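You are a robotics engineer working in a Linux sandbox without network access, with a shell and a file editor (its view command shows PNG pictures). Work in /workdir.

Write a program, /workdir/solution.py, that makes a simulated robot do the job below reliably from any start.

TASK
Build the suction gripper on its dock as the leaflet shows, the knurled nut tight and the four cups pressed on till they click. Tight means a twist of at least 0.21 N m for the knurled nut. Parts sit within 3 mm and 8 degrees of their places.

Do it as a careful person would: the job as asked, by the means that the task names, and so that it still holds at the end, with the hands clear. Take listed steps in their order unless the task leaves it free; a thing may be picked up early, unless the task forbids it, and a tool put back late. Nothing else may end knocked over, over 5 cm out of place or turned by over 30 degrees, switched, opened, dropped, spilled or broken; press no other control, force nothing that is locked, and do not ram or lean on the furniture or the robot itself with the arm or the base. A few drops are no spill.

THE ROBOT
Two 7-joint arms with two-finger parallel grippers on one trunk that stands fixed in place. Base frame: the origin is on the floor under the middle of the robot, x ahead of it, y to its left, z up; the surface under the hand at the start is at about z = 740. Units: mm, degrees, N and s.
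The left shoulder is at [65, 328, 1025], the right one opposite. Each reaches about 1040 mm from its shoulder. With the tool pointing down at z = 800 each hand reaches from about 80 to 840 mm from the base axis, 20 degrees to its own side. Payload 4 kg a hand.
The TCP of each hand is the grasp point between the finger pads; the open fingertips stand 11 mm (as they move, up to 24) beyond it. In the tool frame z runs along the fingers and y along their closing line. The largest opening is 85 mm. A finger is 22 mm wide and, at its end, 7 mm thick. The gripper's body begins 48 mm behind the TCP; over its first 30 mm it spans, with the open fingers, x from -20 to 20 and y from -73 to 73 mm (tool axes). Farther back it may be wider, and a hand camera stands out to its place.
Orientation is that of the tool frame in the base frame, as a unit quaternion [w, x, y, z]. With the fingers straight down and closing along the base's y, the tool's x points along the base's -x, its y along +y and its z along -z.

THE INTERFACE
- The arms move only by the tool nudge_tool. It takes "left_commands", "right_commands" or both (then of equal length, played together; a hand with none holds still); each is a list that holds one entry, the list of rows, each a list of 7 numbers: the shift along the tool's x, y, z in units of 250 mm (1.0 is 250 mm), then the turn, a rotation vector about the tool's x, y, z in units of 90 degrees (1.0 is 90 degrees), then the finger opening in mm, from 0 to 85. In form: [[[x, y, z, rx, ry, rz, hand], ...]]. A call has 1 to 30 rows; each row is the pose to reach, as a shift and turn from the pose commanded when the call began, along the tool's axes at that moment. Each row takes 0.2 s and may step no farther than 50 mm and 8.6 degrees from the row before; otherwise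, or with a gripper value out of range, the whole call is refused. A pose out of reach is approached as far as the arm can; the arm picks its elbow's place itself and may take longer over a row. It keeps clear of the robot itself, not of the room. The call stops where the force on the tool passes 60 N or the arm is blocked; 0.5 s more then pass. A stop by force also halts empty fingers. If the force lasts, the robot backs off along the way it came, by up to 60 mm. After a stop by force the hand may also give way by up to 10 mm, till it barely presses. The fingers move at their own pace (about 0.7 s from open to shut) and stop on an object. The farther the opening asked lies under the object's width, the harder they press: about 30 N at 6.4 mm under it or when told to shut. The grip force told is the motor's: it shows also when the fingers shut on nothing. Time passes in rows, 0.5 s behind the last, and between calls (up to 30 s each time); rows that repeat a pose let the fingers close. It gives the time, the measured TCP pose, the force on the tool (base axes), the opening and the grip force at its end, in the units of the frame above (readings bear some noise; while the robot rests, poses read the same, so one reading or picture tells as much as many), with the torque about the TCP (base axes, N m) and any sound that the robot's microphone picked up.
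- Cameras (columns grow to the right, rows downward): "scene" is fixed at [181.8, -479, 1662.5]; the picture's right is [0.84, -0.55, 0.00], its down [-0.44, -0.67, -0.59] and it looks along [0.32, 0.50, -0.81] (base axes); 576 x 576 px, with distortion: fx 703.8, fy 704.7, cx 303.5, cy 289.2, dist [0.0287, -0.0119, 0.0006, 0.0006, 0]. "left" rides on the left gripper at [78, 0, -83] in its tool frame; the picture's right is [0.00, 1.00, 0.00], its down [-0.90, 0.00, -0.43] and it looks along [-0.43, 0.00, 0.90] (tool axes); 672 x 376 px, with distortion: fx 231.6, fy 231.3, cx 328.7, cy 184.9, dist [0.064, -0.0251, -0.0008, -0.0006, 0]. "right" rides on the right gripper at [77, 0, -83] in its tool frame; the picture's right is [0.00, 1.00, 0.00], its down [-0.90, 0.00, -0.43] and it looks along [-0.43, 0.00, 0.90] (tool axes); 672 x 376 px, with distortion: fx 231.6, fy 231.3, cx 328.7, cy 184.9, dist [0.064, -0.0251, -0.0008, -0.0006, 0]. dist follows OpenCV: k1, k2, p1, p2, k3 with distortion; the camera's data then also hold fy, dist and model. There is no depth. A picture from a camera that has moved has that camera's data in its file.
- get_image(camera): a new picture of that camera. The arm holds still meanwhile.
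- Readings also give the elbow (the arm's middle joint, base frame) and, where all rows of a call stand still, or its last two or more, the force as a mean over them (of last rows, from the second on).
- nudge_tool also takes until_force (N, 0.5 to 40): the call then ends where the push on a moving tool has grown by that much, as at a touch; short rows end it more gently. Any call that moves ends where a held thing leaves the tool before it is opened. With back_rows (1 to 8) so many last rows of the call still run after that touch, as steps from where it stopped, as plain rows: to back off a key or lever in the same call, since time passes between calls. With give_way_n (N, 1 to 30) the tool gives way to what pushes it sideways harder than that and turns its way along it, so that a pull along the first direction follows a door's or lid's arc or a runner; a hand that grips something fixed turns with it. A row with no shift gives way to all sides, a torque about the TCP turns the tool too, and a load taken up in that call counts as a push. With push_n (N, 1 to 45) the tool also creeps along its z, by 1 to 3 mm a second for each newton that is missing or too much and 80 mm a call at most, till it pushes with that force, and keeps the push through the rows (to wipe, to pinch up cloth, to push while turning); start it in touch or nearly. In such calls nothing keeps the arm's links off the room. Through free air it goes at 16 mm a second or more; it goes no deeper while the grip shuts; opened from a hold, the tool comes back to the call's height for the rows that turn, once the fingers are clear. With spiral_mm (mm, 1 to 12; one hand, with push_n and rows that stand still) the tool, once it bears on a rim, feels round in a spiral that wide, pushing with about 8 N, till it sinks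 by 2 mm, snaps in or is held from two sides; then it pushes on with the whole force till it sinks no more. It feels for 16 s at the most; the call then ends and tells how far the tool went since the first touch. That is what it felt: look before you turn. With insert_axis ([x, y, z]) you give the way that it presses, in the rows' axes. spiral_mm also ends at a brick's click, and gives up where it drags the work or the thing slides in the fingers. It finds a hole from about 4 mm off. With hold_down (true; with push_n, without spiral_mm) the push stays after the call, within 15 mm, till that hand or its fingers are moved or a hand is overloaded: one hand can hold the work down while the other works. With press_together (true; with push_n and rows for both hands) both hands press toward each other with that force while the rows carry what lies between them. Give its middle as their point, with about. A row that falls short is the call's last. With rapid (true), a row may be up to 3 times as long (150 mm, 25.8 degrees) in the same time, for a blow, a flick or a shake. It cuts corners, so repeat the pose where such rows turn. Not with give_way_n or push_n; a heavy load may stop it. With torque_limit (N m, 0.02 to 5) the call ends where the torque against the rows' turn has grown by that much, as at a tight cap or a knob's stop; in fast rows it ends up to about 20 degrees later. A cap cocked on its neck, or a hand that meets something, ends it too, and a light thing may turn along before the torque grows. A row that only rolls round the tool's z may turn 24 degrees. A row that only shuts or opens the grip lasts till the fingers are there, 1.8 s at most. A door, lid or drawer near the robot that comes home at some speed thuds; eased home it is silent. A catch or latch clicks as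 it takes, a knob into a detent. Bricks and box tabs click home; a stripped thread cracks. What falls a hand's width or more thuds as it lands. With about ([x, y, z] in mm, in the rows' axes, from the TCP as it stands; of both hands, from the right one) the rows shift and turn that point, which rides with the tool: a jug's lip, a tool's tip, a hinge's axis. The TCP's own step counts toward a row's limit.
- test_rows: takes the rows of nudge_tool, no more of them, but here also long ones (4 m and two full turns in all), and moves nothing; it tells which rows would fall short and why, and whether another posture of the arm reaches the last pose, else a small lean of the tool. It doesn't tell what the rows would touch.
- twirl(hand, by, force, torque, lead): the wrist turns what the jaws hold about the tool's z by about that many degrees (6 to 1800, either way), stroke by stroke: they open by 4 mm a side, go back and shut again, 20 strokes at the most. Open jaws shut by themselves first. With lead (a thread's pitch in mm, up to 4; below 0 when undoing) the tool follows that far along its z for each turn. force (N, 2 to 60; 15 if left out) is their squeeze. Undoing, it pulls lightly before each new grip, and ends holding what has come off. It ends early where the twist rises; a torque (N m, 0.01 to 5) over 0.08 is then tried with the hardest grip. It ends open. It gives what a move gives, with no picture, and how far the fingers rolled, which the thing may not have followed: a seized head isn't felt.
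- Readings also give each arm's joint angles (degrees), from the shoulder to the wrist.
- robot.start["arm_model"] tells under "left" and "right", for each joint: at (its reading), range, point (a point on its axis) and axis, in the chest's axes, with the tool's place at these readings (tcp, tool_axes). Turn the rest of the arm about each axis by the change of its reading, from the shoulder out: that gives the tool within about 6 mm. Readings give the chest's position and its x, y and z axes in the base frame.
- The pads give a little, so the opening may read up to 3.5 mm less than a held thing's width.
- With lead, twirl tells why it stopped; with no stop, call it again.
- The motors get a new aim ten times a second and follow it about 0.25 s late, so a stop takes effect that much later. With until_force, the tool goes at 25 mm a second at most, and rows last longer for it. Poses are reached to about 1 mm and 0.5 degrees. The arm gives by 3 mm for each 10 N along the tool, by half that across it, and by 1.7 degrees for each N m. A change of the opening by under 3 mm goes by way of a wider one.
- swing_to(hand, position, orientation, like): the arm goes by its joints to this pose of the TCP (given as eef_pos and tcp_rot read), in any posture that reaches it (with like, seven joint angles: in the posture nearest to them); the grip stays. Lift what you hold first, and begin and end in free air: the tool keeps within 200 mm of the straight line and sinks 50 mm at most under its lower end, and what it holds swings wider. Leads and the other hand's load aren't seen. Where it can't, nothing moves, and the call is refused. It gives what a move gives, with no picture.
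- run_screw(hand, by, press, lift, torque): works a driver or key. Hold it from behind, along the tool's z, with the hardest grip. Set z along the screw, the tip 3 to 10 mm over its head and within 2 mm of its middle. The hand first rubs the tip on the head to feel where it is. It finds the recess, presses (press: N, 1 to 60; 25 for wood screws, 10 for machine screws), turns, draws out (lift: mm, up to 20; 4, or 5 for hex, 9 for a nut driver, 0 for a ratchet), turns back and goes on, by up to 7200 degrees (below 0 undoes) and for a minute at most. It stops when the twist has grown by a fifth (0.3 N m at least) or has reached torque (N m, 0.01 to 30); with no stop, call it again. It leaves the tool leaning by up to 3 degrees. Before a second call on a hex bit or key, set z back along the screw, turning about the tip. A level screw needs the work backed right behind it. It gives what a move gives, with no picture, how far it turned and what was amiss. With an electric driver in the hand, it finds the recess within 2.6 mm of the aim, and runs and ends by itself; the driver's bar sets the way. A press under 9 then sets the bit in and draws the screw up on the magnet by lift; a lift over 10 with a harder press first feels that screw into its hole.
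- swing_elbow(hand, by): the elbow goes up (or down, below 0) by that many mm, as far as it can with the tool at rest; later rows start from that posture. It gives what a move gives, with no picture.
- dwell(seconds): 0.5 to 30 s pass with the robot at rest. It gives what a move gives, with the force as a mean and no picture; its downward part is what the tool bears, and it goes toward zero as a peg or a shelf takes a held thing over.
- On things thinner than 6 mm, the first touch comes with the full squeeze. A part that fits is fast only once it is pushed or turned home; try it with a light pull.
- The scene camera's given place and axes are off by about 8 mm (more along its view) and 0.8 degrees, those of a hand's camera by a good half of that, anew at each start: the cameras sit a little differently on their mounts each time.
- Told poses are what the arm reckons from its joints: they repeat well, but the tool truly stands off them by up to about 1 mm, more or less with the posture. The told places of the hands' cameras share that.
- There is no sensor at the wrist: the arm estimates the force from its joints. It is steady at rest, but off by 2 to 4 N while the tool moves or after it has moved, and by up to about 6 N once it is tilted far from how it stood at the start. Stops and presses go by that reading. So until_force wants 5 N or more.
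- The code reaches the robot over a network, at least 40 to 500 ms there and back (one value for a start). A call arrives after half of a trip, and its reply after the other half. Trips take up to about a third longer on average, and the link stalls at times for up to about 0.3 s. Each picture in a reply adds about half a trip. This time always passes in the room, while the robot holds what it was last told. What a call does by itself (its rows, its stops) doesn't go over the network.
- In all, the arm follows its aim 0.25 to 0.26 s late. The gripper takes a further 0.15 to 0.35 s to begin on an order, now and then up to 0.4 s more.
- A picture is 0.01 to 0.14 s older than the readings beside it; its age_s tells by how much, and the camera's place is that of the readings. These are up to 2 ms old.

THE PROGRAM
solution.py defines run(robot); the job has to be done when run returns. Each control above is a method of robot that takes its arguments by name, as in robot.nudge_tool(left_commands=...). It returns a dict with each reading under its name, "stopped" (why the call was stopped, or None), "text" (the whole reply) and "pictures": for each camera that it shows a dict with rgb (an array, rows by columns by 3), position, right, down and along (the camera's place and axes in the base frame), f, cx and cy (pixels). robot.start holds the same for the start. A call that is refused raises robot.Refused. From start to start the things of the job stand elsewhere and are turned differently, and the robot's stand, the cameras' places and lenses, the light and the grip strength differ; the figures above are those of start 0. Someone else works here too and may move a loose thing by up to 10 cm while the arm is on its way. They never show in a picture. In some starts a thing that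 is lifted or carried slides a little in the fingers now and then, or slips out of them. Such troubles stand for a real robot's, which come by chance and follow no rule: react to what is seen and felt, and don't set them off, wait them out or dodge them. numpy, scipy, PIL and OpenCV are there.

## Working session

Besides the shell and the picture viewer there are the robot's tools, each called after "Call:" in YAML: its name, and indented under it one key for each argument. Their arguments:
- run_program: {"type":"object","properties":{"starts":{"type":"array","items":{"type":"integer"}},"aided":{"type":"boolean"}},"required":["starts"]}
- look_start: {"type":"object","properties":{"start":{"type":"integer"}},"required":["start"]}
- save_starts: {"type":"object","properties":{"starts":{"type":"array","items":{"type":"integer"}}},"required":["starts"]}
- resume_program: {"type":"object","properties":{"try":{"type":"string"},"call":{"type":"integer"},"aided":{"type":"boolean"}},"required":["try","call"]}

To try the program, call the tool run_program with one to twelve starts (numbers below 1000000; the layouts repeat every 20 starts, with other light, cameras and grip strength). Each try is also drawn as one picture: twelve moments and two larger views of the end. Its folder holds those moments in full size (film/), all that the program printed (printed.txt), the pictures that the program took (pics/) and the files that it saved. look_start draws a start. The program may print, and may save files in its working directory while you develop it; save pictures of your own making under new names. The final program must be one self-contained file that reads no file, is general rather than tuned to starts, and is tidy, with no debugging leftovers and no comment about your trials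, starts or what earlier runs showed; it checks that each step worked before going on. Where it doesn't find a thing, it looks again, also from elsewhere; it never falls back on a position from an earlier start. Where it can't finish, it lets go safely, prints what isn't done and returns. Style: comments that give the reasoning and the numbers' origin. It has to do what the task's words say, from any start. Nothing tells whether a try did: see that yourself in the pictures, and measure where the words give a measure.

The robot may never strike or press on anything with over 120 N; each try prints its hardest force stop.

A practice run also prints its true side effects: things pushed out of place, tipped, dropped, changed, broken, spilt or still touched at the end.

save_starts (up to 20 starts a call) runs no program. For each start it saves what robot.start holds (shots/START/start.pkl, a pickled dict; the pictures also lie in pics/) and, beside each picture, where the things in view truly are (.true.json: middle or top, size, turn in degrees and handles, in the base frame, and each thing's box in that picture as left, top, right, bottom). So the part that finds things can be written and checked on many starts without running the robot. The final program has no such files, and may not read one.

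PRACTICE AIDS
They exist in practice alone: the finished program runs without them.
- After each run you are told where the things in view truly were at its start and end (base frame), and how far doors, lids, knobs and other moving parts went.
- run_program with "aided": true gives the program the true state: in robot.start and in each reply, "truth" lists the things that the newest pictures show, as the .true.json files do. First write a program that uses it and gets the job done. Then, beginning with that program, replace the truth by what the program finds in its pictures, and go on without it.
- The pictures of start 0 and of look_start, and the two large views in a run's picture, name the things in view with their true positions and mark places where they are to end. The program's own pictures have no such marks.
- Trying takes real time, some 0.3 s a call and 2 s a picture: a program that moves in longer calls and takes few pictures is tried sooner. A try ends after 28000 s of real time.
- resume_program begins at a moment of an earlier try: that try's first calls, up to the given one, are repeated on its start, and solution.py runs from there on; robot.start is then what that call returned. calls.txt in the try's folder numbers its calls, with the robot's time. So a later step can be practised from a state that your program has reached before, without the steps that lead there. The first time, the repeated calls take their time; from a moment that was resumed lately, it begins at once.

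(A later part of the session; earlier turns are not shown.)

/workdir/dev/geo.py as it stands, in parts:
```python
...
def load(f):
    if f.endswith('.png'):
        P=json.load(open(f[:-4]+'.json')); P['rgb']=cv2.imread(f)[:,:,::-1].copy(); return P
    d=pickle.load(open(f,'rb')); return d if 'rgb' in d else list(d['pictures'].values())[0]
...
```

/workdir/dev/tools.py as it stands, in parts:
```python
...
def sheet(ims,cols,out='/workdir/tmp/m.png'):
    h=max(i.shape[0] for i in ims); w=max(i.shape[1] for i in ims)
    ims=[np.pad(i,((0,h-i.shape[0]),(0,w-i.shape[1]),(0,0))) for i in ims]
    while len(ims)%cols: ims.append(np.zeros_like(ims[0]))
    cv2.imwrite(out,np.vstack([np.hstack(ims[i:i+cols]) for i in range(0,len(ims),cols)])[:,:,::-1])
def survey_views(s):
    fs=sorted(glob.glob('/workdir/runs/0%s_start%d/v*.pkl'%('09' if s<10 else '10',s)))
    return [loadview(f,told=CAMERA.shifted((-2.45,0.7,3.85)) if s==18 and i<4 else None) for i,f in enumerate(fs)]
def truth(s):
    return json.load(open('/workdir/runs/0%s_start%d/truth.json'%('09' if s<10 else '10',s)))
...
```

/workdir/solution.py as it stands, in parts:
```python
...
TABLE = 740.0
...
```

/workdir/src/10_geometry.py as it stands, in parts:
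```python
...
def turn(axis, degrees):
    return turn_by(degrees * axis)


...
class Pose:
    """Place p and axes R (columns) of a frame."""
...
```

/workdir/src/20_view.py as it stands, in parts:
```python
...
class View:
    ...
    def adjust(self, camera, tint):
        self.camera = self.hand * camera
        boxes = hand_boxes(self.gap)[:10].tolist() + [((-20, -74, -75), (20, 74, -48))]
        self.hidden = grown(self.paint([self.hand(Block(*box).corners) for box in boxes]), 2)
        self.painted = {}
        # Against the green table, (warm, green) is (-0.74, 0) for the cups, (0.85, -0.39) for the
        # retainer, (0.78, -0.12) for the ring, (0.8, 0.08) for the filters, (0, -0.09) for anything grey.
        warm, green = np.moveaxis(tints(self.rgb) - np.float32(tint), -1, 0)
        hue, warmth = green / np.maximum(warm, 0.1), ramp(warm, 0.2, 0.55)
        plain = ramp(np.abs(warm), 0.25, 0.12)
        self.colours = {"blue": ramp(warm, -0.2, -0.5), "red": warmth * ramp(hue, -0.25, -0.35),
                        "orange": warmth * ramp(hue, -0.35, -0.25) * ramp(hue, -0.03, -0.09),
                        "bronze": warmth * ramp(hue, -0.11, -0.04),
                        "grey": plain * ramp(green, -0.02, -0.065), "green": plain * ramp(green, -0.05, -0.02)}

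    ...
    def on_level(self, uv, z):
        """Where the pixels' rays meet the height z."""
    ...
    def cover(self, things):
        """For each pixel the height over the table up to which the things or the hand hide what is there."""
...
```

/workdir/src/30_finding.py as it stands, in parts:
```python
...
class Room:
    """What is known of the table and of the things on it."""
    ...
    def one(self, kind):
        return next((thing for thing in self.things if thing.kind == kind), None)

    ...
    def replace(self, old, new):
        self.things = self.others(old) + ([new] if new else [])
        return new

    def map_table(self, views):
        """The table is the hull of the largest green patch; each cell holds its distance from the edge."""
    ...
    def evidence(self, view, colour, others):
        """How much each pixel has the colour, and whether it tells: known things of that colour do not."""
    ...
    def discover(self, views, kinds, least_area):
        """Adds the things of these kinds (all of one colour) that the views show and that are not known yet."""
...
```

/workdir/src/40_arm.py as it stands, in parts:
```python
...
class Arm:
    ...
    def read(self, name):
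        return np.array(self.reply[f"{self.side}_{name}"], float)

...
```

```bash
cd /workdir && cat src/30_finding.py src/40_arm.py
```

```text
# ---------------------------------------------------------------- finding things

Match = namedtuple("Match", "thing outline edges")


def postures(kind):
    """The (yaw, tilt) that are tried for a kind of thing."""
    for tilt in LOOKS[kind].tilts:
        if kind in ROUND:
            yaws = [0] if tilt % 180 == 0 else range(0, 180 if kind in EITHER_WAY_UP else 360, 15)
        else:
            yaws = {"board": range(0, 360, 6), "leaflet": range(-45, 46, 3)}.get(kind, range(0, 90, 9))
        yield from ((yaw, tilt) for yaw in yaws)


def stencil(view, thing):
    """A window round the thing's outline: its corner, the pixels inside, and those of a band outside."""
    uv = np.clip(view.project(thing.points), -150, view.size + 150)
    corner = np.floor(uv.min(0)).astype(int) - 6
    inside = view.paint(thing.hulls, corner, np.ceil(uv.max(0)).astype(int) + 7 - corner) > 0
    return corner, inside, grown(inside, 5) & ~grown(inside, 2)


def best_views(views, thing, most=3):
    """The nearest views that have the thing's middle in sight."""
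    def sees(view):
        uv = view.project(thing.middle if thing.kind != "leaflet" else thing.pose.p)
        return view.holds(uv, 3) and view.camera.local(thing.middle)[2] > 30 and \
            not view.hidden[int(uv[1]), int(uv[0])]
    return sorted(filter(sees, views), key=lambda view: norm(view.eye - thing.middle))[:most]


class Room:
    """What is known of the table and of the things on it."""

    CELL, CORNER, CELLS = 5.0, np.array([100.0, -1000.0]), (220, 400)

    def __init__(self):
        self.things = []
        self.inland = None

    def one(self, kind):
        return next((thing for thing in self.things if thing.kind == kind), None)

    def others(self, *things):
        return [thing for thing in self.things if thing not in things]

    def replace(self, old, new):
        self.things = self.others(old) + ([new] if new else [])
        return new

    def map_table(self, views):
        """The table is the hull of the largest green patch; each cell holds its distance from the edge."""
        cells = np.moveaxis(np.indices(self.CELLS), 0, -1) * self.CELL + self.CORNER
        points = np.dstack([cells, np.full(self.CELLS, TABLE)])
        green, seen = np.zeros((2, *self.CELLS))
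        for view in views:
            uv = view.project(points)
            sees = view.holds(uv) & (sample(np.float32(view.hidden), uv) == 0)
            green, seen = green + sees * sample(view.colours["green"], uv), seen + sees
        labels, _ = ndimage.label(ndimage.binary_opening(green > 0.6 * np.maximum(seen, 1), iterations=2))
        table = np.zeros(self.CELLS, np.uint8)
        largest = np.uint8(labels == 1 + np.argmax(np.bincount(labels.ravel())[1:]))
        cv2.fillConvexPoly(table, cv2.convexHull(cv2.findNonZero(largest)), 1)
        self.inland = ndimage.distance_transform_edt(table) * self.CELL

    def from_edge(self, points):
        cells = (np.asarray(points)[..., :2] - self.CORNER) / self.CELL
        row, column = np.moveaxis(np.clip(np.round(cells), 0, np.subtract(self.CELLS, 1)).astype(int), -1, 0)
        return self.inland[row, column]

    def level(self, point):
        """The height of what a part with its middle over the point stands on."""
        for kind, height in (("board", 14), ("dock", 22), ("dock", 10)):
            base = self.one(kind)
            if base and base.solid.inside(at_height(base.pose.local(point), height - 0.5)):
                return TABLE + height
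        return TABLE + (14 if self.one("board") and self.one("board").solid.pieces[0].inside(
            at_height(self.one("board").pose.local(point), 1)) else 0)

    def evidence(self, view, colour, others):
        """How much each pixel has the colour, and whether it tells: known things of that colour do not."""
        tells = ~grown(view.cover([thing for thing in others if thing.colour == colour]) > 0, 1)
        if colour == "grey":
            if "ashore" not in view.painted:
                uv = np.moveaxis(np.indices(view.size[::-1] // 4)[::-1], 0, -1) * 4 + 1.5
                view.painted["ashore"] = cv2.resize(np.uint8(self.from_edge(view.on_level(uv, TABLE)) > 9),
                                                    tuple(view.size.tolist())) > 0
            tells &= view.painted["ashore"]
        return view.colours[colour], tells

    def outline(self, views, thing, others):
        """How well the thing's colour fills its outline and ends there: 1 at best, None if it is hidden."""
        scores, weights = [], []
        for view in views:
            corner, inside, band = stencil(view, thing)
            colour, tells = self.evidence(view, thing.colour, others)
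            tells = tells & (view.cover(others) <= max(thing.middle[2] - TABLE, 15))
            colour, tells = window(colour, corner, inside.shape[::-1]), window(tells, corner, inside.shape[::-1]) > 0
            if (inside & tells).sum() > (0.02 if thing.kind == "leaflet" else 0.35) * inside.sum():
                scores.append(colour[inside & tells].mean() - colour[band & tells].sum() / band.sum())
                weights.append((inside & tells).mean() / norm(view.eye - thing.middle) ** 2)
        return float(np.average(scores, weights=weights)) if scores else None

    def refine(self, views, thing, others, reaches=(4, 2.5, 1.5, 1)):
        """Fits a thing that rests on something to the pictures."""
        views, solid = best_views(views, thing), thing.solid
        turns = thing.lies or thing.kind not in ROUND
        rocks = thing.lies and thing.kind == "stem"

        def place(x):
            R = tipped(thing.yaw + x[2], thing.pose.tilt + x[3])
            return resting(solid, thing.middle[:2] + x[:2], R, thing.foot)

        x, edges = fit_edges([(view, solid, place, view.cover(others)) for view in views],
                             [5, 5, 8 if turns else 1e-3, 4 if rocks else 1e-3], reaches)
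        thing = Thing(thing.kind, place(x))
        return Match(thing, self.outline(views, thing, others), edges)

    def slide(self, view, gain, band_gain, kind, R, uv, level, reach):
        """Slides a thing's outline from the pixel uv to where it takes in most of its colour."""
        solid = SHAPES[kind]
        height = resting(solid, np.zeros(2), R, level)(solid.middle)[2]
        anchor = (R @ solid.middle) * (kind == "leaflet")
        for _ in range(1 if np.max(reach) < 25 else 2):
            at = view.on_level(uv, level if kind == "leaflet" else height) + anchor
            corner, inside, band = stencil(view, Thing(kind, resting(solid, at, R, level)))
            size = np.array(inside.shape[::-1]) + 2 * reach
            gains = sum(cv2.matchTemplate(window(image, corner - reach, size), np.float32(mask), cv2.TM_CCORR)
                        for image, mask in ((gain, inside), (band_gain, band)))
            _, best, _, shift = cv2.minMaxLoc(gains)
            uv, reach = uv + shift - reach, np.array([12, 12])
        at = view.on_level(uv, level if kind == "leaflet" else height) + anchor
        return best, Thing(kind, resting(solid, at, R, level))

    def explain(self, views, view, patch, kinds, others):
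        """The thing that best accounts for a patch of colour in one of the views, or None."""
        colour, tells = self.evidence(view, LOOKS[kinds[0]].colour, others)
        tells = tells & (view.cover(others) <= 25)
        gain, band_gain = (np.where(patch, 2, 1) * colour - 1) * tells, -colour * tells
        pixels = np.argwhere(patch)[:, ::-1]
        uv, reach = (pixels.min(0) + pixels.max(0)) / 2, np.ptp(pixels, axis=0) // 2 + 3
        tried = []
        for kind in kinds:
            for yaw, tilt in postures(kind):
                for level in sorted({TABLE} | {self.level(p) for p in view.on_level(pixels[::40], TABLE + 20)
                                               if kind in ROUND}):
                    score, thing = self.slide(view, gain, band_gain, kind, tipped(yaw, tilt), uv, level, reach)
                    if kind not in ROUND or any(self.level(thing.middle + off) == level
                                                for off in (0 * X, 4 * X, -4 * X, 4 * Y, -4 * Y)):
                        tried.append((score, (kind, tilt, level), thing))
        tried.sort(key=lambda entry: -entry[0])
        matches, counts = [], Counter()
        for score, posture, thing in tried:
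            counts[posture] += 1
            if score > max(0.5 * tried[0][0], 0) and counts[posture] <= 2 and len(matches) < 8:
                matches.append(self.refine(views, thing, others))
        self.last = matches
        return max(filter(believable, matches), key=lambda match: match.outline + match.edges, default=None)

    def patches(self, view, colour, least_area):
        """The patches of a colour that no known thing accounts for, with their angle off the plumb line."""
        amount, tells = self.evidence(view, colour, self.things)
        count, labels, stats, middles = cv2.connectedComponentsWithStats(np.uint8((amount > 0.5) & tells))
        for i in range(1, count):
            point = view.on_level(middles[i], TABLE + 15)
            slant = np.degrees(np.arctan2(apart(point, view.eye), view.eye[2] - point[2]))
            if stats[i, 4] * view.pixel_size(point) ** 2 > least_area and slant < 58 and self.from_edge(point) > 0:
                patch = labels == i
                cut = (grown(patch, 3) & view.hidden).any() or not view.holds(np.argwhere(patch)[:, ::-1], 1).all()
                yield slant + 30 * cut, view, patch

    def discover(self, views, kinds, least_area):
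        """Adds the things of these kinds (all of one colour) that the views show and that are not known yet."""
        colour, found = LOOKS[kinds[0]].colour, []
        patches = [patch for view in views for patch in self.patches(view, colour, least_area)]
        for _, view, patch in sorted(patches, key=lambda entry: entry[0]):
            while True:
                patch = patch & self.evidence(view, colour, self.things)[1]
                solid = cv2.erode(np.uint8(patch), np.ones((3, 3), np.uint8)) > 0
                if not solid.any() or patch.sum() * view.pixel_size(
                        view.on_level(np.argwhere(solid)[0, ::-1], TABLE + 15)) ** 2 < least_area:
                    break
                match = self.explain(views, view, patch, kinds, self.things)
                if not match:
                    break
                found.append(match)
                self.things.append(match.thing)
                if len(kinds) == 1 and LOOKS[kinds[0]].count == 1:
                    return found
        return found


def believable(match):
    return match.outline is not None and match.outline > 0.4 and match.edges > 0.15


# ---------------------------------------------------------------- where the hand's camera truly sits


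class Pads:
    """The edges of the open finger pads that their camera sees against a brighter ground."""

    middle, span = np.zeros(3), 100.0

    def __init__(self, gap):
        lines = []
        for y in (gap / 2, -gap / 2):
            out = np.sign(y) * Y
            lines += [segment_points((-5, y, 11), (5, y, 11), 0.5), segment_points((-11, y, -25), (-11, y, 4), 1),
                      segment_points((11, y, -26.1) + 2.5 * out, (11, y, -26.1) + 6 * out, 0.4),
                      segment_points((9.5, y, 10.1) + 0.7 * out, (9.5, y, 10.1) + 5 * out, 0.4)]
        self.edges = tuple(map(np.vstack, zip(*lines)))
        self.inner = self.edges[0][np.abs(self.edges[0][:, 1]) == gap / 2]

    def visible_edges(self, eye, step):
        return self.edges


def pad_picture(views):
    """The brightest of the views' pixels: only the hand stays dark in it."""
    view = copy.copy(views[0])
    view.smooth = np.max([other.smooth for other in views], 0)
    return view


def pad_target(view):
    return view, Pads(view.gap), lambda x: view.hand, np.zeros_like(view.hidden, np.uint8)


def camera_from_pads(views, camera):
    """The camera's place in the hand, from where the pads stand in its pictures."""
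    view = pad_picture(views)
    inner = Pads(view.gap).inner
    # The told place is off by about 5 mm; the search goes to over three times that.
    steps = np.arange(-17, 17.1, 1.0)
    shifts = np.stack(np.meshgrid(steps, steps, steps), -1).reshape(-1, 1, 3)
    inner, bright = inner[::4], np.log(view.smooth.mean(2) + 4)
    inward = -np.sign(inner[:, 1:2]) * Y
    rises = np.concatenate([
        np.clip(sample(bright, view.pixels(camera.local(inner + inward - some)))
                - sample(bright, view.pixels(camera.local(inner - inward - some))), -0.5, 0.5).sum(1)
        for some in np.array_split(shifts, 4)])
    camera = camera.shifted(shifts[np.argmax(rises), 0])
    x, support = fit_edges([pad_target(view)], [3, 3, 3], (4, 3, 2, 1.5, 1), lambda x: camera.shifted(x))
    return camera.shifted(x), support
# ---------------------------------------------------------------- the arms

FINGERS_DOWN = np.diag([-1.0, 1.0, -1.0])
UPPER_ARM, FOREARM, WRIST_TO_TCP = 420.8, 314.3, 309.4  # from robot.start["arm_model"]
JOINT_SIGNS = {"left": np.array([-1, 1, 1, 1, 1, 1, 1]), "right": np.array([1, 1, -1, 1, -1, 1, -1])}


def pointing(yaw, lean=0.0):
    """Tool axes with the fingers down and the camera's side towards the heading yaw.

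    A lean above 0 swings the hand's body away from that side, so that the camera rises.
    """
    return turn(Z, yaw + 180) @ turn(Y, lean) @ FINGERS_DOWN


class Arm:
    def __init__(self, robot, side):
        self.robot, self.side, self.reply = robot, side, robot.start
        self.shoulder = np.array(robot.start["chest position"]) + at_height(
            robot.start["arm_model"][side]["point"][0], 0)
        self.mount = Pose((0, 0, 0))
        # The pictures place the hand up to 1 mm off its readings; all aiming is in the pictures' terms.
        self.offset = np.zeros(3)
        self.pose = self.measured()
        self.gap = 85.0

    def read(self, name):
        return np.array(self.reply[f"{self.side}_{name}"], float)

    def measured(self):
        w, x, y, z = self.read("tcp_rot")
        return Pose(self.read("eef_pos") + self.offset, Rotation.from_quat([x, y, z, w]).as_matrix())

    @property
    def opening(self):
        return float(self.read("finger_gap"))

    def joints(self, pose):
        """Joint angles for a pose with the elbow up (the links' 12 mm offsets left out), or None."""
        wrist = pose.p - WRIST_TO_TCP * pose.axis - self.shoulder
        far = norm(wrist)
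        if not 245 < far < UPPER_ARM + FOREARM - 8:
            return None
        azimuth = heading(wrist)
        shoulder = np.degrees(np.arccos(wrist[2] / far)
                              - np.arccos((UPPER_ARM ** 2 - FOREARM ** 2 + far ** 2) / (2 * UPPER_ARM * far)))
        elbow = np.degrees(np.arccos((far ** 2 - UPPER_ARM ** 2 - FOREARM ** 2) / (2 * UPPER_ARM * FOREARM)))
        m = (turn(Z, azimuth) @ turn(Y, shoulder + elbow)).T @ pose.R * [-1, -1, 1]
        return np.array([azimuth, shoulder, 0, elbow, heading(m[:, 2]), np.degrees(np.arccos(m[2, 2])),
                         heading((-m[2, 0], m[2, 1]))])

    def reaches(self, pose):
        """Whether the pose is in reach with some degrees to spare before the joints' ends."""
        j = self.joints(pose)
        return j is not None and abs(j[0]) < 110 and abs(j[4]) < 120 and 15 < j[5] < 111 and abs(j[6]) < 165

    def between(self, start, goal):
        """The way from start to goal as a function of 0..1, turning the way round that the wrist allows."""
        roll = 0.0
        a, b = self.joints(start), self.joints(goal)
        if a is not None and b is not None and norm(turn_between(start.R, goal.R)) > 60:
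            roll = (b[0] - b[6]) - (a[0] - a[6])
        rest = turn_between(start.R, turn(Z, -roll) @ goal.R)
        return lambda s: Pose(start.p + s * (goal.p - start.p), turn(Z, s * roll) @ start.R @ turn_by(s * rest))

    def steps(self, start, goal, pace):
        """Poses for the rows from start to goal, speeding up and slowing down over about two rows."""
        way = self.between(start, goal)
        turned = sum(norm(turn_between(way(s).R, way(s + 0.25).R)) for s in (0, 0.25, 0.5, 0.75))
        rows = max(norm(goal.p - start.p) / pace, turned / 8.0)
        sizes = np.ones(max(1, int(np.ceil(rows))))
        if norm(goal.p - start.p) > 25:
            sizes = np.r_[0.5, np.ones(int(np.ceil(max(rows - 1, 0)))), 0.5, 0.2]
        return [way(s) for s in np.cumsum(sizes) / sizes.sum()]

    def move(self, *goals, pace=48.0, rest=0, gap=None, **options):
        """Goes through the goals in straight lines; pace is in mm a row. Returns why it stopped, or None."""
        self.gap = self.gap if gap is None else float(np.clip(gap, 0, 85))
        poses, last = [], self.pose
        for goal in goals:
            poses += self.steps(last, goal, pace)
            last = goal
        poses += [last] * rest
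        while poses:
            rows = []
            for pose in poses[:30]:
                turned = turn_between(self.pose.R, pose.R)
                if norm(turned) > 170:
                    break
                rows.append([*(self.pose.local(pose.p) / 250).tolist(), *(turned / 90).tolist(), self.gap])
            self.reply = self.robot.nudge_tool(**{f"{self.side}_commands": [rows]}, **options)
            self.pose, poses = poses[len(rows) - 1], poses[len(rows):]
            stopped, now = self.reply["stopped"], self.measured()
            if not stopped and not options and "short" in self.reply["text"]:
                stopped = "fell short"
            if stopped or options:
                self.pose = now
            if stopped:
                return stopped
        return None

    def grip(self, gap):
        self.move(rest=1, gap=gap)
        return self.opening

    def swing(self, goal):
        """Goes by the joints, which also brings the elbow back up."""
        x, y, z, w = Rotation.from_matrix(goal.R).as_quat().tolist()
        self.reply = self.robot.swing_to(hand=self.side, position=(goal.p - self.offset).tolist(),
                                         orientation=[w, x, y, z],
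                                         like=(self.joints(goal) * JOINT_SIGNS[self.side]).tolist())
        self.pose = self.measured()

    def look(self):
        """A picture of this hand's camera. It also tells where the hand is, more finely than the readings."""
        view = View(self.robot.get_image(camera=self.side)["pictures"][self.side], self.mount, self.opening)
        view.hand = view.told * CAMERA.inverse()
        self.offset = self.offset + view.hand.p - self.measured().p
        self.pose = view.hand
        return view
```

```bash
cd /workdir && for f in dev/build.sh dev/tools.py dev/dbg.py dev/p1.py dev/p2.py dev/p3.py dev/s1.py; do echo "=== $f"; cat $f; done
```

```text
=== dev/build.sh
#!/bin/bash
# build.sh [extra dev files]: concatenates src/*.py (and extras) into solution.py
cd /workdir; python3 - "$@" <<'P'
import glob,sys
parts=[open(f).read().strip('\n') for f in sorted(glob.glob('src/*.py'))+sys.argv[1:]]
open('solution.py','w').write('\n\n\n'.join(parts)+'\n')
compile(open('solution.py').read(),'solution.py','exec')
P
=== dev/tools.py
import glob,pickle,json,sys,os,time
SRC=''.join(open(f).read()+'\n\n' for f in sorted(glob.glob('/workdir/src/*.py')))
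exec(compile(SRC,'src','exec'))
np.set_printoptions(precision=2,suppress=True,linewidth=200)
def loadpic(f):
    if f.endswith('.png'):
        P=json.load(open(f[:-4]+'.json')); P['rgb']=cv2.imread(f)[:,:,::-1].copy(); return P
    d=pickle.load(open(f,'rb')); d=d if 'rgb' in d else list(d['pictures'].values())[0]
    if d['rgb'].ndim<3: d['rgb']=cv2.imdecode(d['rgb'],1)
    return d
def loadview(f,camera=None,tint=(0,0.1),told=None):
    P=loadpic(f)
    if 'hand' in P: v=View(P,Pose(*P['hand']),P['gap'],camera or Pose(*P['camera']),P['tint'])
    else: v=View(P,told_pose(P)*(told or CAMERA).inverse(),P.get('gap',85),camera or CAMERA,tint)
    v.name=os.path.basename(f)[:-4]; v.side=P.get('side'); v.P=P; return v
def crop(v,things,centre,half,S=5,dots=True,gam=0.8,label=None,step=None):
    c=np.round(v.project(np.array(centre,float))).astype(int)
    M=np.array([[S,0,-S*(c[0]-half)],[0,S,-S*(c[1]-half)]],float); n=int(2*half*S)
    im=cv2.warpAffine(v.rgb,M,(n,n),flags=cv2.INTER_CUBIC); im=(255*(im/255.)**gam).astype(np.uint8)
    if dots:
        for sol,pose in things:
            p,_=sol.visible_edges(pose.local(v.eye),step or norm(v.eye-pose.p)/v.focal[0]*2.5)
            for u in (v.project(pose(p))-(c-half))*S:
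                cv2.circle(im,(int(u[0]*16),int(u[1]*16)),14,(255,0,255),-1,cv2.LINE_AA,4)
    if label: cv2.putText(im,str(label),(3,14),0,0.5,(255,255,0),1)
    return im
def sheet(ims,cols,out='/workdir/tmp/m.png'):
    h=max(i.shape[0] for i in ims); w=max(i.shape[1] for i in ims)
    ims=[np.pad(i,((0,h-i.shape[0]),(0,w-i.shape[1]),(0,0))) for i in ims]
    while len(ims)%cols: ims.append(np.zeros_like(ims[0]))
    cv2.imwrite(out,np.vstack([np.hstack(ims[i:i+cols]) for i in range(0,len(ims),cols)])[:,:,::-1])
def survey_views(s):
    fs=sorted(glob.glob('/workdir/runs/0%s_start%d/v*.pkl'%('09' if s<10 else '10',s)))
    return [loadview(f,told=CAMERA.shifted((-2.45,0.7,3.85)) if s==18 and i<4 else None) for i,f in enumerate(fs)]
def truth(s):
    return json.load(open('/workdir/runs/0%s_start%d/truth.json'%('09' if s<10 else '10',s)))
AB={'marker sleeve':'sleeve','bumper ring':'ring','manifold':'manifold','stem retainer':'retainer','bronze filter':'filter','cup stem':'stem','knurled nut':'nut','suction cup':'cup'}
=== dev/dbg.py
import pickle
np.set_printoptions(precision=2,suppress=True,linewidth=200)
_n=[0]
_look=Arm.look
def _look_and_save(self,tag=''):
    P=self.robot.get_image(camera=self.side)["pictures"][self.side]
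    class Once:
        def get_image(s,camera): return {"pictures":{camera:P}}
    robot,self.robot=self.robot,Once()
    try: v=_look(self)
    finally: self.robot=robot
    _n[0]+=1
    Q=dict(P); Q['gap']=self.opening; Q['mount']=(self.mount.p,self.mount.R); Q['side']=self.side; Q['rgb']=cv2.imencode('.png',np.asarray(P['rgb']))[1]
    v.name='v%03d'%_n[0]; pickle.dump(Q,open(v.name+'.pkl','wb'))
    return v
Arm.look=_look_and_save
_init=Arm.__init__
def _init2(self,robot,side):
    if 'arm_model' not in robot.start: robot.start['arm_model']={'left':{'point':[[60,330,-128.4]]},'right':{'point':[[60,-330,-128.4]]}}
    _init(self,robot,side); self.gap=min(85,self.opening)
Arm.__init__=_init2
def say(a,tag):
    st=a.reply['stopped']
    print(tag,'t=%.1f'%a.reply['t'],a.measured().p,'F',a.read('force'),'gap',a.opening,a.read('finger_force'),st and st[:60],{k:v for k,v in a.reply.items() if not k.startswith(('left_','right_','chest','left joints','stopped')) and k not in('t','text','pictures','truth')} or '')
=== dev/p1.py
exec(open('/workdir/dev/tools.py').read())
def table_tint(views):
    t=[]
    for v in views:
        uv=np.stack(np.meshgrid(np.arange(0,672,4),np.arange(0,376,4)),-1); g=v.on_level(uv,740)
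        ok=(g[...,0]>400)&(g[...,0]<750)&(abs(g[...,1])<400)&~v.hidden[::4,::4]; t.append(tints(v.rgb)[::4,::4][ok])
    t=np.vstack(t); t=t[t[:,1]>np.percentile(t[:,1],30)]; return np.median(t,0)
cal={}
for s in range(20):
    vs=survey_views(s)
    for side,w in(('left',vs[:4]),('right',vs[4:])):
        t0=time.time(); C,sup=camera_from_pads(w,CAMERA); cal[s,side]=(C.p,C.R,table_tint(w)); print(s,side,C.p-CAMERA.p,round(sup,2),cal[s,side][2],round(time.time()-t0,2))
pickle.dump(cal,open('/workdir/tmp/cal.pkl','wb'))
=== dev/p2.py
exec(open('/workdir/dev/tools.py').read())
cal=pickle.load(open('/workdir/tmp/cal.pkl','rb')); out={}
for s in map(int,sys.argv[1:]):
    vs=survey_views(s); t0=time.time()
    for v in vs: c=cal[s,v.side]; v.adjust(Pose(c[0],c[1]),c[2])
    R=Room(); R.map_table(vs); o=[]
    for k,a in(('board',15000),('dock',4000)):
        f=R.discover(vs,[k],a); o+=[(k,f[0].thing.pose.p[:2],round(f[0].thing.yaw,1),round(f[0].outline,2),round(f[0].edges,2),[round(m.edges,2) for m in R.last]) if f else None]
    print(s,*o,round(time.time()-t0,1),flush=True)
    pickle.dump([(t.kind,t.pose.p,t.pose.R) for t in R.things],open('/workdir/tmp/fixed%d.pkl'%s,'wb'))
=== dev/p3.py
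exec(open('/workdir/dev/tools.py').read())
cal=pickle.load(open('/workdir/tmp/cal.pkl','rb'))
for s in map(int,sys.argv[1:]):
    vs=survey_views(s); fx=[Thing(k,Pose(p,R)) for k,p,R in pickle.load(open('/workdir/tmp/fixed%d.pkl'%s,'rb'))]
    for side,w in(('left',vs[:4]),('right',vs[4:])):
        c=cal[s,side]; C=Pose(c[0],c[1])
        for v in w: v.adjust(C,c[2])
        pv=pad_picture(w); mount=lambda x:C*Pose(x[:3],turn_by(x[3:6]))
        T=[pad_target(pv)]
        for i,t in enumerate(fx):
            for v in best_views(w,t,4): T.append((v,t.solid,lambda x,i=i,t=t:Pose(t.pose.p+[x[6+3*i],x[7+3*i],x[12]],turn(Z,x[8+3*i])@t.pose.R),v.cover([u for u in fx if u is not t])))
        x,sup=fit_edges(T,[2,2,2,.6,.6,.6,5,5,2,5,5,2,3],(4,3,2,1.5,1,1),mount)
        for v in w+[pv]: v.camera=v.hand*mount(x)
        s2=fit_edges([pad_target(pv)],[1e-3],(1,))[1]; d=fx[1].pose.p+[x[9],x[10],0]
        print(s,side,mount(x).p-CAMERA.p,x[3:6],'sup %.2f pad %.2f'%(sup,s2),'dock',wrap(d[:2]-[486.5,0],50),round(wrap(fx[1].yaw+x[11],90),2),'dz',x[12].round(2),flush=True)
=== dev/s1.py
def overhead(x,y,z=1120,yaw=0):
    R=pointing(yaw,25.4); return Pose(np.array([x,y,z])-R@CAMERA.p,R)
def run(robot):
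    A={s:Arm(robot,s) for s in('left','right')}
    for s,k in(('left',1),('right',-1)):
        A[s].swing(overhead(400,k*420))
    for s,k in(('left',1),('right',-1)):
        a=A[s]; a.reply=A['right'].reply if s=='left' else A['left'].reply
        a.look()
        for x,y in((620,380),(620,130),(400,130)):
            a.move(overhead(x,k*y),rest=2); a.look()
        a.move(overhead(400,k*420))
    import json
    r=robot.get_image(camera='scene')
    json.dump(r.get('truth'),open('truth.json','w'))
```

```bash
cd /workdir && cat > dev/show.py <<'E'
exec(open('/workdir/dev/tools.py').read())
s=int(sys.argv[1]); vs=survey_views(s)
sheet([v.rgb for v in vs],2)
E
python3 dev/show.py 0; python3 -c "
import json
t=json.load(open('runs/009_start0/truth.json'))
print(json.dumps(t)[:2500])"; ls shots/0 shots/0/pics; cat runs/009_start0/printed.txt | head -50; ls runs/009_start0
```

```text
[{"name": "marker sleeve", "centre": [444.0, 233.0, 763.0], "size": [50.0, 50.0, 46.0], "yaw": 104.0, "tilt": 0, "foot_top_z": [740.0, 786.0]}, {"name": "bumper ring", "centre": [380.0, 368.0, 749.0], "size": [54.0, 54.0, 19.0], "yaw": 128.0, "tilt": 0, "foot_top_z": [740.0, 759.0]}, {"name": "manifold", "centre": [446.0, 526.0, 756.0], "size": [135.0, 135.0, 32.0], "yaw": -58.0, "tilt": 0, "foot_top_z": [740.0, 772.0]}, {"name": "stem retainer", "centre": [592.0, 257.0, 749.0], "size": [133.0, 133.0, 18.0], "yaw": -36.0, "tilt": 0, "foot_top_z": [740.0, 758.0]}, {"name": "bronze filter", "centre": [574.0, 110.0, 749.0], "size": [16.0, 16.0, 18.0], "yaw": 14.0, "tilt": 0, "foot_top_z": [740.0, 758.0]}, {"name": "cup stem", "centre": [354.0, 157.0, 765.0], "size": [24.0, 24.0, 50.0], "yaw": 39.0, "tilt": 0, "foot_top_z": [740.0, 790.0]}, {"name": "bronze filter", "centre": [409.0, 83.0, 749.0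], "size": [16.0, 16.0, 18.0], "yaw": -122.0, "tilt": 0, "foot_top_z": [740.0, 758.0]}, {"name": "cup stem", "centre": [749.0, -193.0, 765.0], "size": [24.0, 24.0, 50.0], "yaw": -125.0, "tilt": 0, "foot_top_z": [740.0, 790.0]}, {"name": "bronze filter", "centre": [649.0, -41.0, 749.0], "size": [16.0, 16.0, 18.0], "yaw": -30.0, "tilt": 0, "foot_top_z": [740.0, 758.0]}, {"name": "cup stem", "centre": [632.0, 110.0, 765.0], "size": [24.0, 24.0, 50.0], "yaw": -88.0, "tilt": 0, "foot_top_z": [740.0, 790.0]}, {"name": "bronze filter", "centre": [664.0, -86.0, 749.0], "size": [16.0, 16.0, 18.0], "yaw": 41.0, "tilt": 0, "foot_top_z": [740.0, 758.0]}, {"name": "cup stem", "centre": [487.0, 75.0, 765.0], "size": [24.0, 24.0, 50.0], "yaw": 48.0, "tilt": 0, "foot_top_z": [740.0, 790.0]}, {"name": "knurled nut", "centre": [384.0, 216.0, 747.0], "size": [31.0, 31.0, 15.0], "yaw": -97.0, "tilt": 0, "foot_top_z": [740.0, 755.0]}, {"name": "suction cup", "centre": [612.0, 47.0, 758.0], "size": [41.0, 41.0, 36.0], "yaw": 142.0, "tilt": 0, "foot_top_z": [740.0, 775.0]}, {"name": "suction cup", "centre": [378.0, -112.0, 758.0], "size": [41.0, 41.0, 36.0], "yaw": 147.0, "tilt": 0, "foot_top_z": [740.0, 775.0]}, {"name": "suction cup", "centre": [575.0, -290.0, 758.0], "size": [41.0, 41.0, 36.0], "yaw": -114.0, "tilt": 0, "foot_top_z": [740.0, 775.0]}]
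shots/0:
pics
start.pkl

shots/0/pics:
000_left.json
000_left.png
000_left.true.json
000_right.json
000_right.png
000_right.true.json
000_scene.json
000_scene.png
000_scene.true.json
swing t=7.2 [ 365.3  420.6 1012.9] F [ 0.  -1.8  2.6] gap 85.1 0.0 None 
swing t=13.1 [ 365.4 -420.3 1012.7] F [-0.2 -1.4  0.1] gap 85.1 0.1 None 
None
v t=16.0 [ 585.92  380.16 1013.12] F [-1.8 -2.2  2.2] gap 85.1 0.1 None 
None
v t=19.1 [ 586.45  130.14 1011.48] F [-0.7 -0.5  1.6] gap 85.1 0.1 None 
None
v t=22.1 [ 366.21  129.3  1012.69] F [0.  0.  1.7] gap 85.1 0.2 None 
None
v t=27.9 [ 585.63 -379.89 1012.71] F [-0.2 -0.9 -0.6] gap 85.1 0.1 None {"right joints allow a turn about the tool's z of": [230.0, -220.0]}
None
v t=31.0 [ 584.44 -130.22 1012.51] F [ 0.  -0.7  0. ] gap 85.1 0.1 None {"right joints allow a turn about the tool's z of": [200.0, -240.0]}
None
v t=34.0 [ 365.52 -130.99 1012.79] F [-0.7 -1.3 -0.5] gap 85.1 0.1 None {"right joints allow a turn about the tool's z of": [110.0, -240.0]}
calls.txt
film
film.png
pics
printed.txt
solution.py
truth.json
v001.pkl
v002.pkl
v003.pkl
v004.pkl
v005.pkl
v006.pkl
v007.pkl
v008.pkl
```

View /workdir/tmp/m.png

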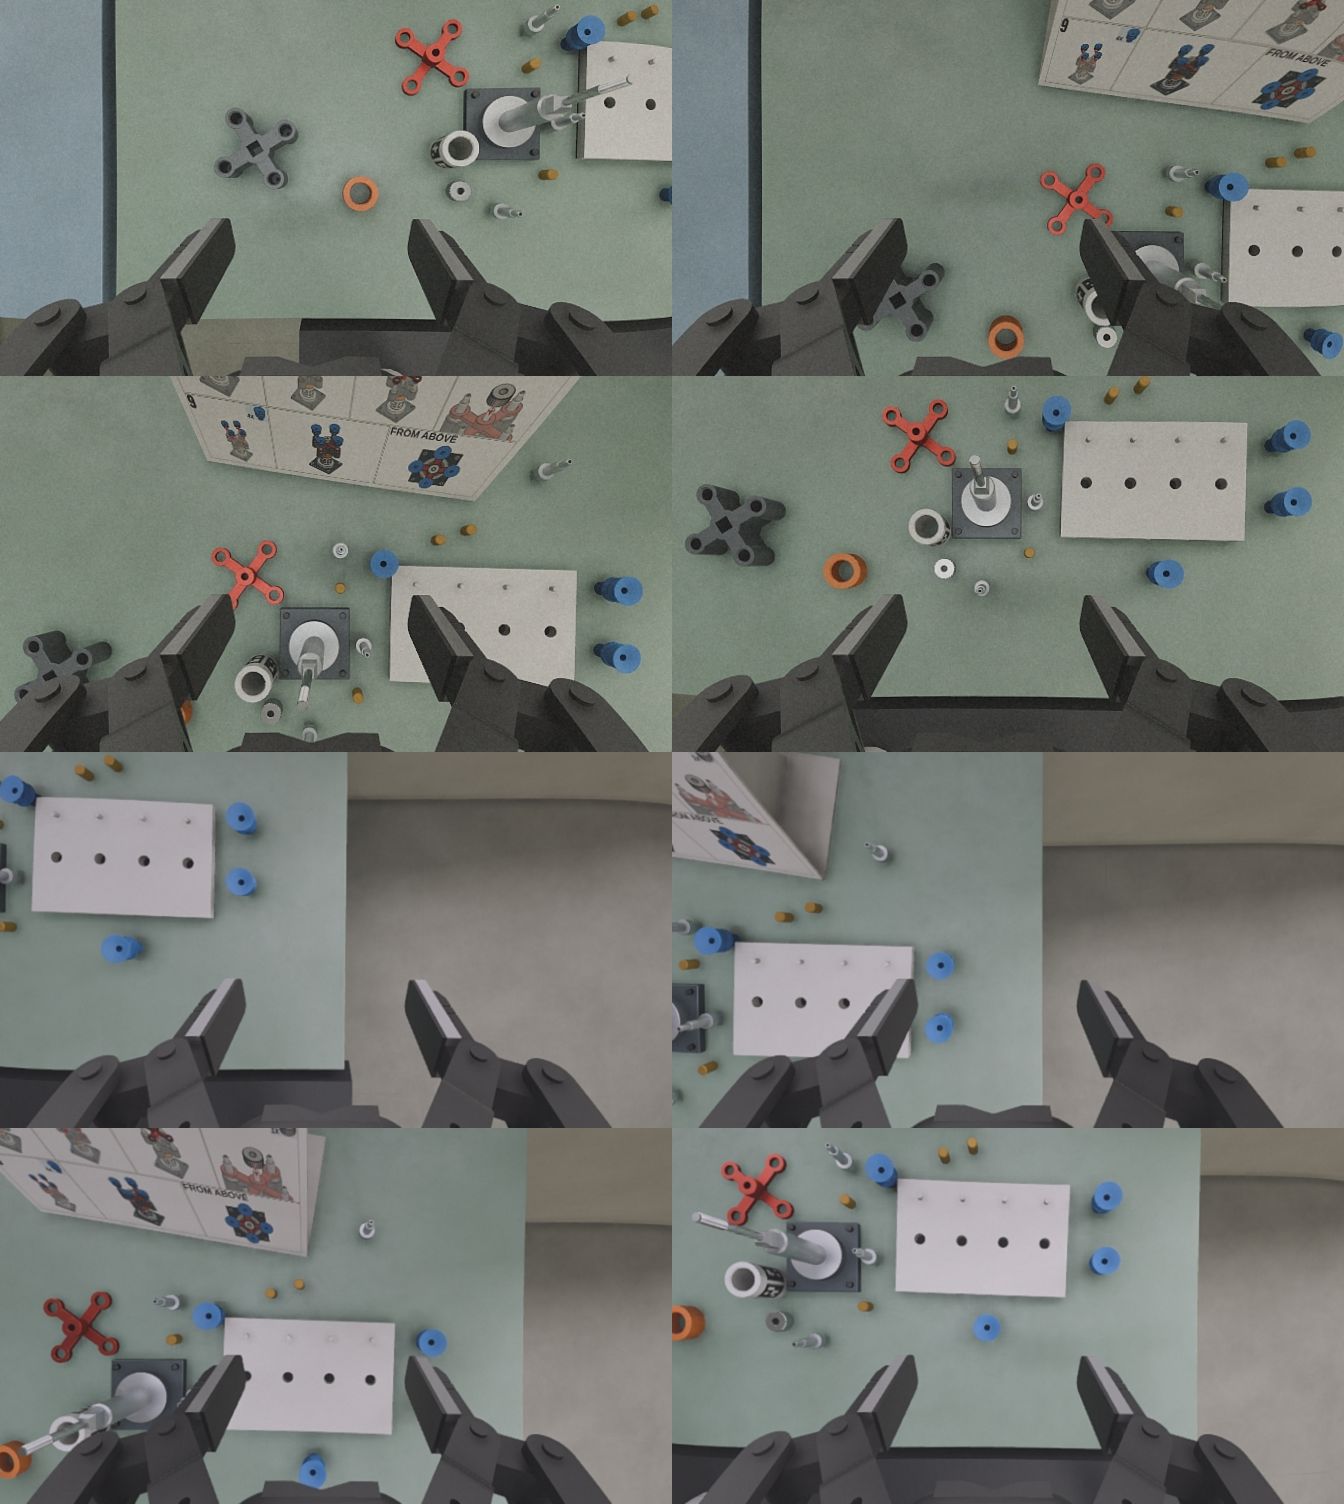

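View /workdir/start0/pics/000_scene.png

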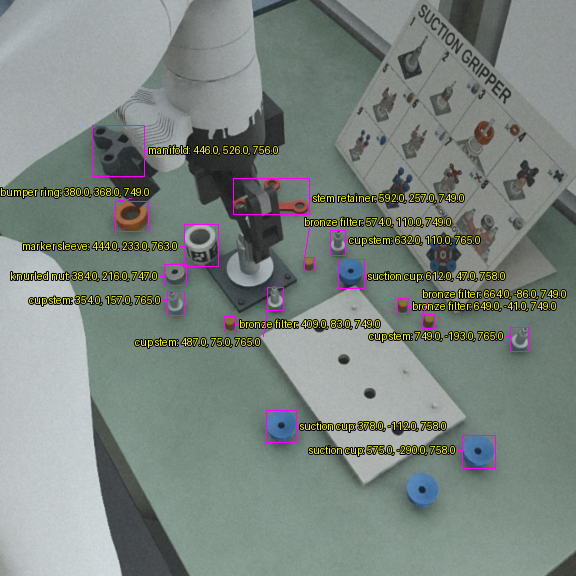

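```bash
cd /workdir && cat > dev/p4.py <<'E'
exec(open('/workdir/dev/tools.py').read())
cal=pickle.load(open('/workdir/tmp/cal.pkl','rb'))
for s in map(int,sys.argv[1:]):
    vs=survey_views(s); t0=time.time()
    for v in vs: c=cal[s,v.side]; v.adjust(Pose(c[0],c[1]),c[2])
    R=Room(); R.map_table(vs); o=[]
    for k,a in((['board'],15000),(['dock','manifold'],3000),(['leaflet'],8000)):
        t0=time.time(); f=R.discover(vs,k,a)
        for m in f: o+=[(m.thing.kind,m.thing.pose.p[:2].round(),round(m.thing.yaw,1),round(m.outline,2),round(m.edges,2))]
        o+=[round(time.time()-t0,1)]
    print(s,*o,flush=True)
    pickle.dump([(t.kind,t.pose.p,t.pose.R) for t in R.things],open('/workdir/tmp/fixed%d.pkl'%s,'wb'))
E
(OMP_NUM_THREADS=1 python3 dev/p4.py 0 1 2 & OMP_NUM_THREADS=1 python3 dev/p4.py 16 17 18; wait) 2>&1 | sed 's/array//g; s/np.float64//g'
```

```text
0 ('board', ([ 519., -103.]), -91.9, 0.97, 0.57) 2.1 ('dock', ([486., 149.]), 89.6, 0.81, 0.71) ('manifold', ([446., 525.]), 31.6, 0.77, 0.44) 12.1 ('leaflet', ([741., 104.]), -8.7, 0.86, 0.54) 2.1
16 ('board', ([ 524., -155.]), -89.7, 0.93, 0.57) 1.7 ('manifold', ([627., 459.]), 57.9, 0.82, 0.55) ('dock', ([485., 102.]), -0.1, 0.82, 0.59) ('dock', ([820., -49.]), 84.5, 0.42, 0.19) ('dock', ([831.,  96.]), 85.5, 0.46, 0.21) ('dock', ([836., 161.]), 81.2, 0.69, 0.19) ('dock', ([ 815., -128.]), 4.1, 0.47, 0.18) ('manifold', ([874.,  26.]), 1.5, 0.67, 0.17) 16.7 1.0
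1 ('board', ([ 619., -302.]), -90.1, 0.96, 0.7) 1.8 ('manifold', ([599., 403.]), 48.4, 0.81, 0.35) ('dock', ([585., -49.]), -0.1, 0.83, 0.53) 8.3 ('leaflet', ([ 838., -170.]), -1.2, 0.82, 0.56) 1.5
17 ('board', ([ 521., -256.]), -90.2, 0.94, 0.64) 1.8 ('manifold', ([444., 406.]), 57.1, 0.85, 0.41) ('dock', ([486.,  -2.]), -0.2, 0.86, 0.65) 11.0 ('leaflet', ([745.,  97.]), -12.4, 0.87, 0.59) 2.0
2 ('board', ([ 530., -300.]), -88.8, 0.92, 0.61) 1.9 ('manifold', ([612., 392.]), 86.7, 0.88, 0.54) ('dock', ([488., -51.]), -0.3, 0.9, 0.58) ('dock', ([818.,  58.]), 82.5, 0.48, 0.21) 12.8 ('leaflet', ([744., -90.]), -7.3, 0.85, 0.64) 1.9
18 ('board', ([ 574., -202.]), -90.2, 0.95, 0.56) 2.0 ('manifold', ([445., 422.]), 29.9, 0.82, 0.44) ('dock', ([539.,  51.]), 0.3, 0.9, 0.53) ('dock', ([835., -68.]), 2.2, 0.48, 0.17) ('dock', ([829.,  47.]), 1.9, 0.57, 0.15) ('dock', ([ 838., -184.]), 1.0, 0.53, 0.16) 15.3 3.4
```

```bash
cd /workdir && python3 - <<'E'
import re
p='src/30_finding.py'; s=open(p).read()
s=s.replace('''        if colour == "grey":
            if "ashore" not in view.painted:
                uv = np.moveaxis(np.indices(view.size[::-1] // 4)[::-1], 0, -1) * 4 + 1.5
                view.painted["ashore"] = cv2.resize(np.uint8(self.from_edge(view.on_level(uv, TABLE)) > 9),
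                                                    tuple(view.size.tolist())) > 0
            tells &= view.painted["ashore"]
''','''        if colour == "grey":
            tells &= cv2.resize(np.uint8(self.from_edge(view.ground) > 9), tuple(view.size.tolist())) > 0
''')
s=s.replace('''        amount, tells = self.evidence(view, colour, self.things)
        count, labels''','''        amount, tells = self.evidence(view, colour, self.things)
        tells &= view.cover(self.things) <= 25
        count, labels''')
s=s.replace('''                if len(kinds) == 1 and LOOKS[kinds[0]].count == 1:
                    return found
        return found
''','''        for kind in kinds:
            for match in sorted((m for m in found if m.thing.kind == kind), key=merit):
                if sum(thing.kind == kind for thing in self.things) > LOOKS[kind].count:
                    self.replace(match.thing, None)
                    found.remove(match)
        return found
''')
s=s.replace("key=lambda match: match.outline + match.edges, default=None","key=merit, default=None")
s=s.replace('''def believable(match):''','''def merit(match):
    return match.outline + match.edges


def believable(match):''')
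s=s.replace('''    def from_edge(self, points):''','''    def fence_off_leaflet(self):
        """Takes the ground under the leaflet and its stand, 260 mm deep, out of the table."""
        leaflet = self.one("leaflet")
        cells = np.moveaxis(np.indices(self.CELLS), 0, -1) * self.CELL + self.CORNER - leaflet.pose.p[:2]
        x, y = np.moveaxis(cells @ turn(Z, leaflet.yaw)[:2, :2], -1, 0)
        self.inland = np.minimum(self.inland, np.hypot(np.maximum(np.abs(x - 130) - 130, 0),
                                                       np.maximum(np.abs(y) - 215, 0)))

    def from_edge(self, points):''')
open(p,'w').write(s)
p='src/20_view.py'; s=open(p).read()
s=s.replace('''        self.painted = {}
''','''        self.painted = {}
        self.ground = self.on_level(np.moveaxis(np.indices(self.size[::-1] // 4)[::-1], 0, -1) * 4 + 1.5, TABLE)
''')
open(p,'w').write(s)
E
cat > dev/p4.py <<'E'
exec(open('/workdir/dev/tools.py').read())
cal=pickle.load(open('/workdir/tmp/cal.pkl','rb'))
for s in map(int,sys.argv[1:]):
    vs=survey_views(s); t0=time.time()
    for v in vs: c=cal[s,v.side]; v.adjust(Pose(c[0],c[1]),c[2])
    R=Room(); R.map_table(vs); o=[]
    for k,a in((['board'],15000),(['leaflet'],20000),(['dock','manifold'],3000)):
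        t0=time.time(); f=R.discover(vs,k,a)
        if k==['leaflet'] and f: R.fence_off_leaflet()
        for m in f: o+=[(m.thing.kind,m.thing.pose.p[:2].round(),round(m.thing.yaw,1),round(m.outline,2),round(m.edges,2))]
        o+=[round(time.time()-t0,1)]
    print(s,*o,flush=True)
    pickle.dump([(t.kind,t.pose.p,t.pose.R) for t in R.things],open('/workdir/tmp/fixed%d.pkl'%s,'wb'))
E
export OMP_NUM_THREADS=1; (python3 dev/p4.py 0 1 2 3 4 5 6 7 8 9 & python3 dev/p4.py 10 11 12 13 14 15 16 17 18 19; wait) 2>&1 | sed 's/array//g; s/np.float64//g' | sort -n
```

```text
0 ('board', ([ 519., -103.]), -91.9, 0.97, 0.57) 7.8 ('leaflet', ([741., 104.]), -8.7, 0.86, 0.54) 2.2 ('dock', ([486., 149.]), 89.6, 0.81, 0.71) ('manifold', ([446., 525.]), 31.6, 0.77, 0.44) 4.6
1 ('board', ([ 619., -302.]), -90.1, 0.96, 0.7) 5.4 ('leaflet', ([ 838., -170.]), -1.2, 0.82, 0.56) 1.7 ('manifold', ([599., 403.]), 48.4, 0.81, 0.35) ('dock', ([585., -49.]), -0.1, 0.83, 0.53) 3.7
2 ('board', ([ 530., -300.]), -88.8, 0.92, 0.61) 6.9 ('leaflet', ([744., -90.]), -7.4, 0.86, 0.69) 1.6 ('manifold', ([612., 392.]), 86.7, 0.88, 0.54) ('dock', ([488., -51.]), -0.3, 0.9, 0.58) 2.9
3 ('board', ([ 522., -152.]), -89.8, 0.95, 0.71) 5.8 ('leaflet', ([753.,  51.]), -0.7, 0.84, 0.48) 1.9 ('manifold', ([423., 463.]), 29.0, 0.73, 0.52) ('dock', ([487., 103.]), -0.1, 0.85, 0.63) 2.8
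4 ('board', ([ 572., -257.]), -90.0, 0.94, 0.6) 5.5 ('leaflet', ([ 832., -114.]), -2.6, 0.87, 0.51) 1.3 ('manifold', ([550., 399.]), 4.9, 0.83, 0.39) ('dock', ([537.,   5.]), -0.1, 0.77, 0.29) 4.5
5 ('board', ([ 573., -203.]), -89.9, 0.93, 0.64) 8.8 ('leaflet', ([806., -41.]), 8.8, 0.85, 0.62) 1.3 ('manifold', ([417., 123.]), 29.0, 0.84, 0.41) ('dock', ([538.,  50.]), 0.0, 0.84, 0.58) 11.2
6 ('board', ([ 573., -105.]), -90.3, 0.95, 0.63) 6.5 ('leaflet', ([816., 141.]), -0.5, 0.86, 0.68) 1.6 ('dock', ([539., 150.]), 90.0, 0.82, 0.73) ('manifold', ([569., 577.]), 60.9, 0.71, 0.5) 5.8
7 ('board', ([ 571., -203.]), -89.9, 0.91, 0.67) 7.3 ('leaflet', ([817.,   4.]), 0.9, 0.87, 0.45) 1.4 ('manifold', ([630., 477.]), 22.4, 0.85, 0.3) ('dock', ([537.,  51.]), 0.8, 0.83, 0.46) 3.6
8 ('board', ([ 523., -204.]), -89.7, 0.94, 0.6) 8.4 ('leaflet', ([724., -97.]), 3.6, 0.84, 0.5) 1.9 ('manifold', ([370., 389.]), 3.9, 0.82, 0.53) ('dock', ([486.,  52.]), 0.3, 0.85, 0.63) 3.4
9 ('board', ([ 569., -152.]), -89.5, 0.93, 0.53) 4.8 ('leaflet', ([801., 103.]), 8.1, 0.87, 0.56) 1.9 ('dock', ([535., 103.]), -0.3, 0.84, 0.48) ('manifold', ([526., 457.]), 66.5, 0.77, 0.49) 2.8
10 ('board', ([ 672., -153.]), -89.6, 0.93, 0.47) 1.7 0.1 ('dock', ([636., 100.]), -269.2, 0.86, 0.55) ('manifold', ([634., 520.]), 11.4, 0.83, 0.4) 3.4
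11 ('board', ([ 523., -307.]), -90.0, 0.98, 0.73) 12.5 ('leaflet', ([ 742., -201.]), 7.5, 0.84, 0.46) 1.8 ('manifold', ([438., 294.]), 34.8, 0.84, 0.42) ('dock', ([488., -52.]), 89.9, 0.83, 0.49) 6.6
12 ('board', ([ 621., -106.]), -90.1, 0.94, 0.58) 9.2 ('leaflet', ([837.,  64.]), -4.1, 0.85, 0.52) 1.3 ('dock', ([585., 148.]), -0.8, 0.79, 0.54) ('manifold', ([616., 590.]), 58.3, 0.76, 0.41) 3.9
13 ('board', ([ 623., -303.]), -90.2, 0.89, 0.65) 3.2 ('leaflet', ([832.,  -1.]), 11.7, 0.82, 0.4) 1.5 ('manifold', ([722., 360.]), 9.1, 0.73, 0.42) ('dock', ([587., -49.]), 0.0, 0.84, 0.59) 3.3
14 ('board', ([ 522., -203.]), -89.6, 0.97, 0.53) 9.5 ('leaflet', ([736., -74.]), -3.3, 0.84, 0.43) 1.8 ('manifold', ([540., 433.]), 76.5, 0.86, 0.41) ('dock', ([485.,  54.]), 1.2, 0.89, 0.5) 4.1
15 ('board', ([ 674., -106.]), -90.5, 0.97, 0.59) 1.7 0.0 ('dock', ([639., 151.]), 89.7, 0.9, 0.49) ('manifold', ([508., 489.]), 37.4, 0.82, 0.58) 2.8
16 ('board', ([ 524., -155.]), -89.7, 0.93, 0.57) 5.0 ('leaflet', ([768.,  14.]), -4.4, 0.85, 0.5) 1.6 ('manifold', ([627., 459.]), 57.9, 0.82, 0.55) ('dock', ([485., 102.]), -0.1, 0.82, 0.59) 2.5
17 ('board', ([ 521., -256.]), -90.2, 0.94, 0.64) 8.8 ('leaflet', ([745.,  97.]), -12.4, 0.87, 0.59) 2.0 ('manifold', ([444., 406.]), 57.1, 0.85, 0.41) ('dock', ([486.,  -2.]), -0.2, 0.86, 0.65) 3.4
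18 ('board', ([ 574., -202.]), -90.2, 0.95, 0.56) 6.3 ('leaflet', ([779., -39.]), 2.2, 0.85, 0.41) 1.8 ('manifold', ([445., 422.]), 29.9, 0.82, 0.44) ('dock', ([539.,  51.]), 0.3, 0.9, 0.53) 3.3
19 ('board', ([ 504., -213.]), -85.0, 0.96, 0.55) 7.7 ('leaflet', ([716., -26.]), 4.2, 0.84, 0.41) 1.8 ('manifold', ([354., 467.]), 25.4, 0.71, 0.52) ('dock', ([486.,  48.]), 0.5, 0.78, 0.55) 2.6
```

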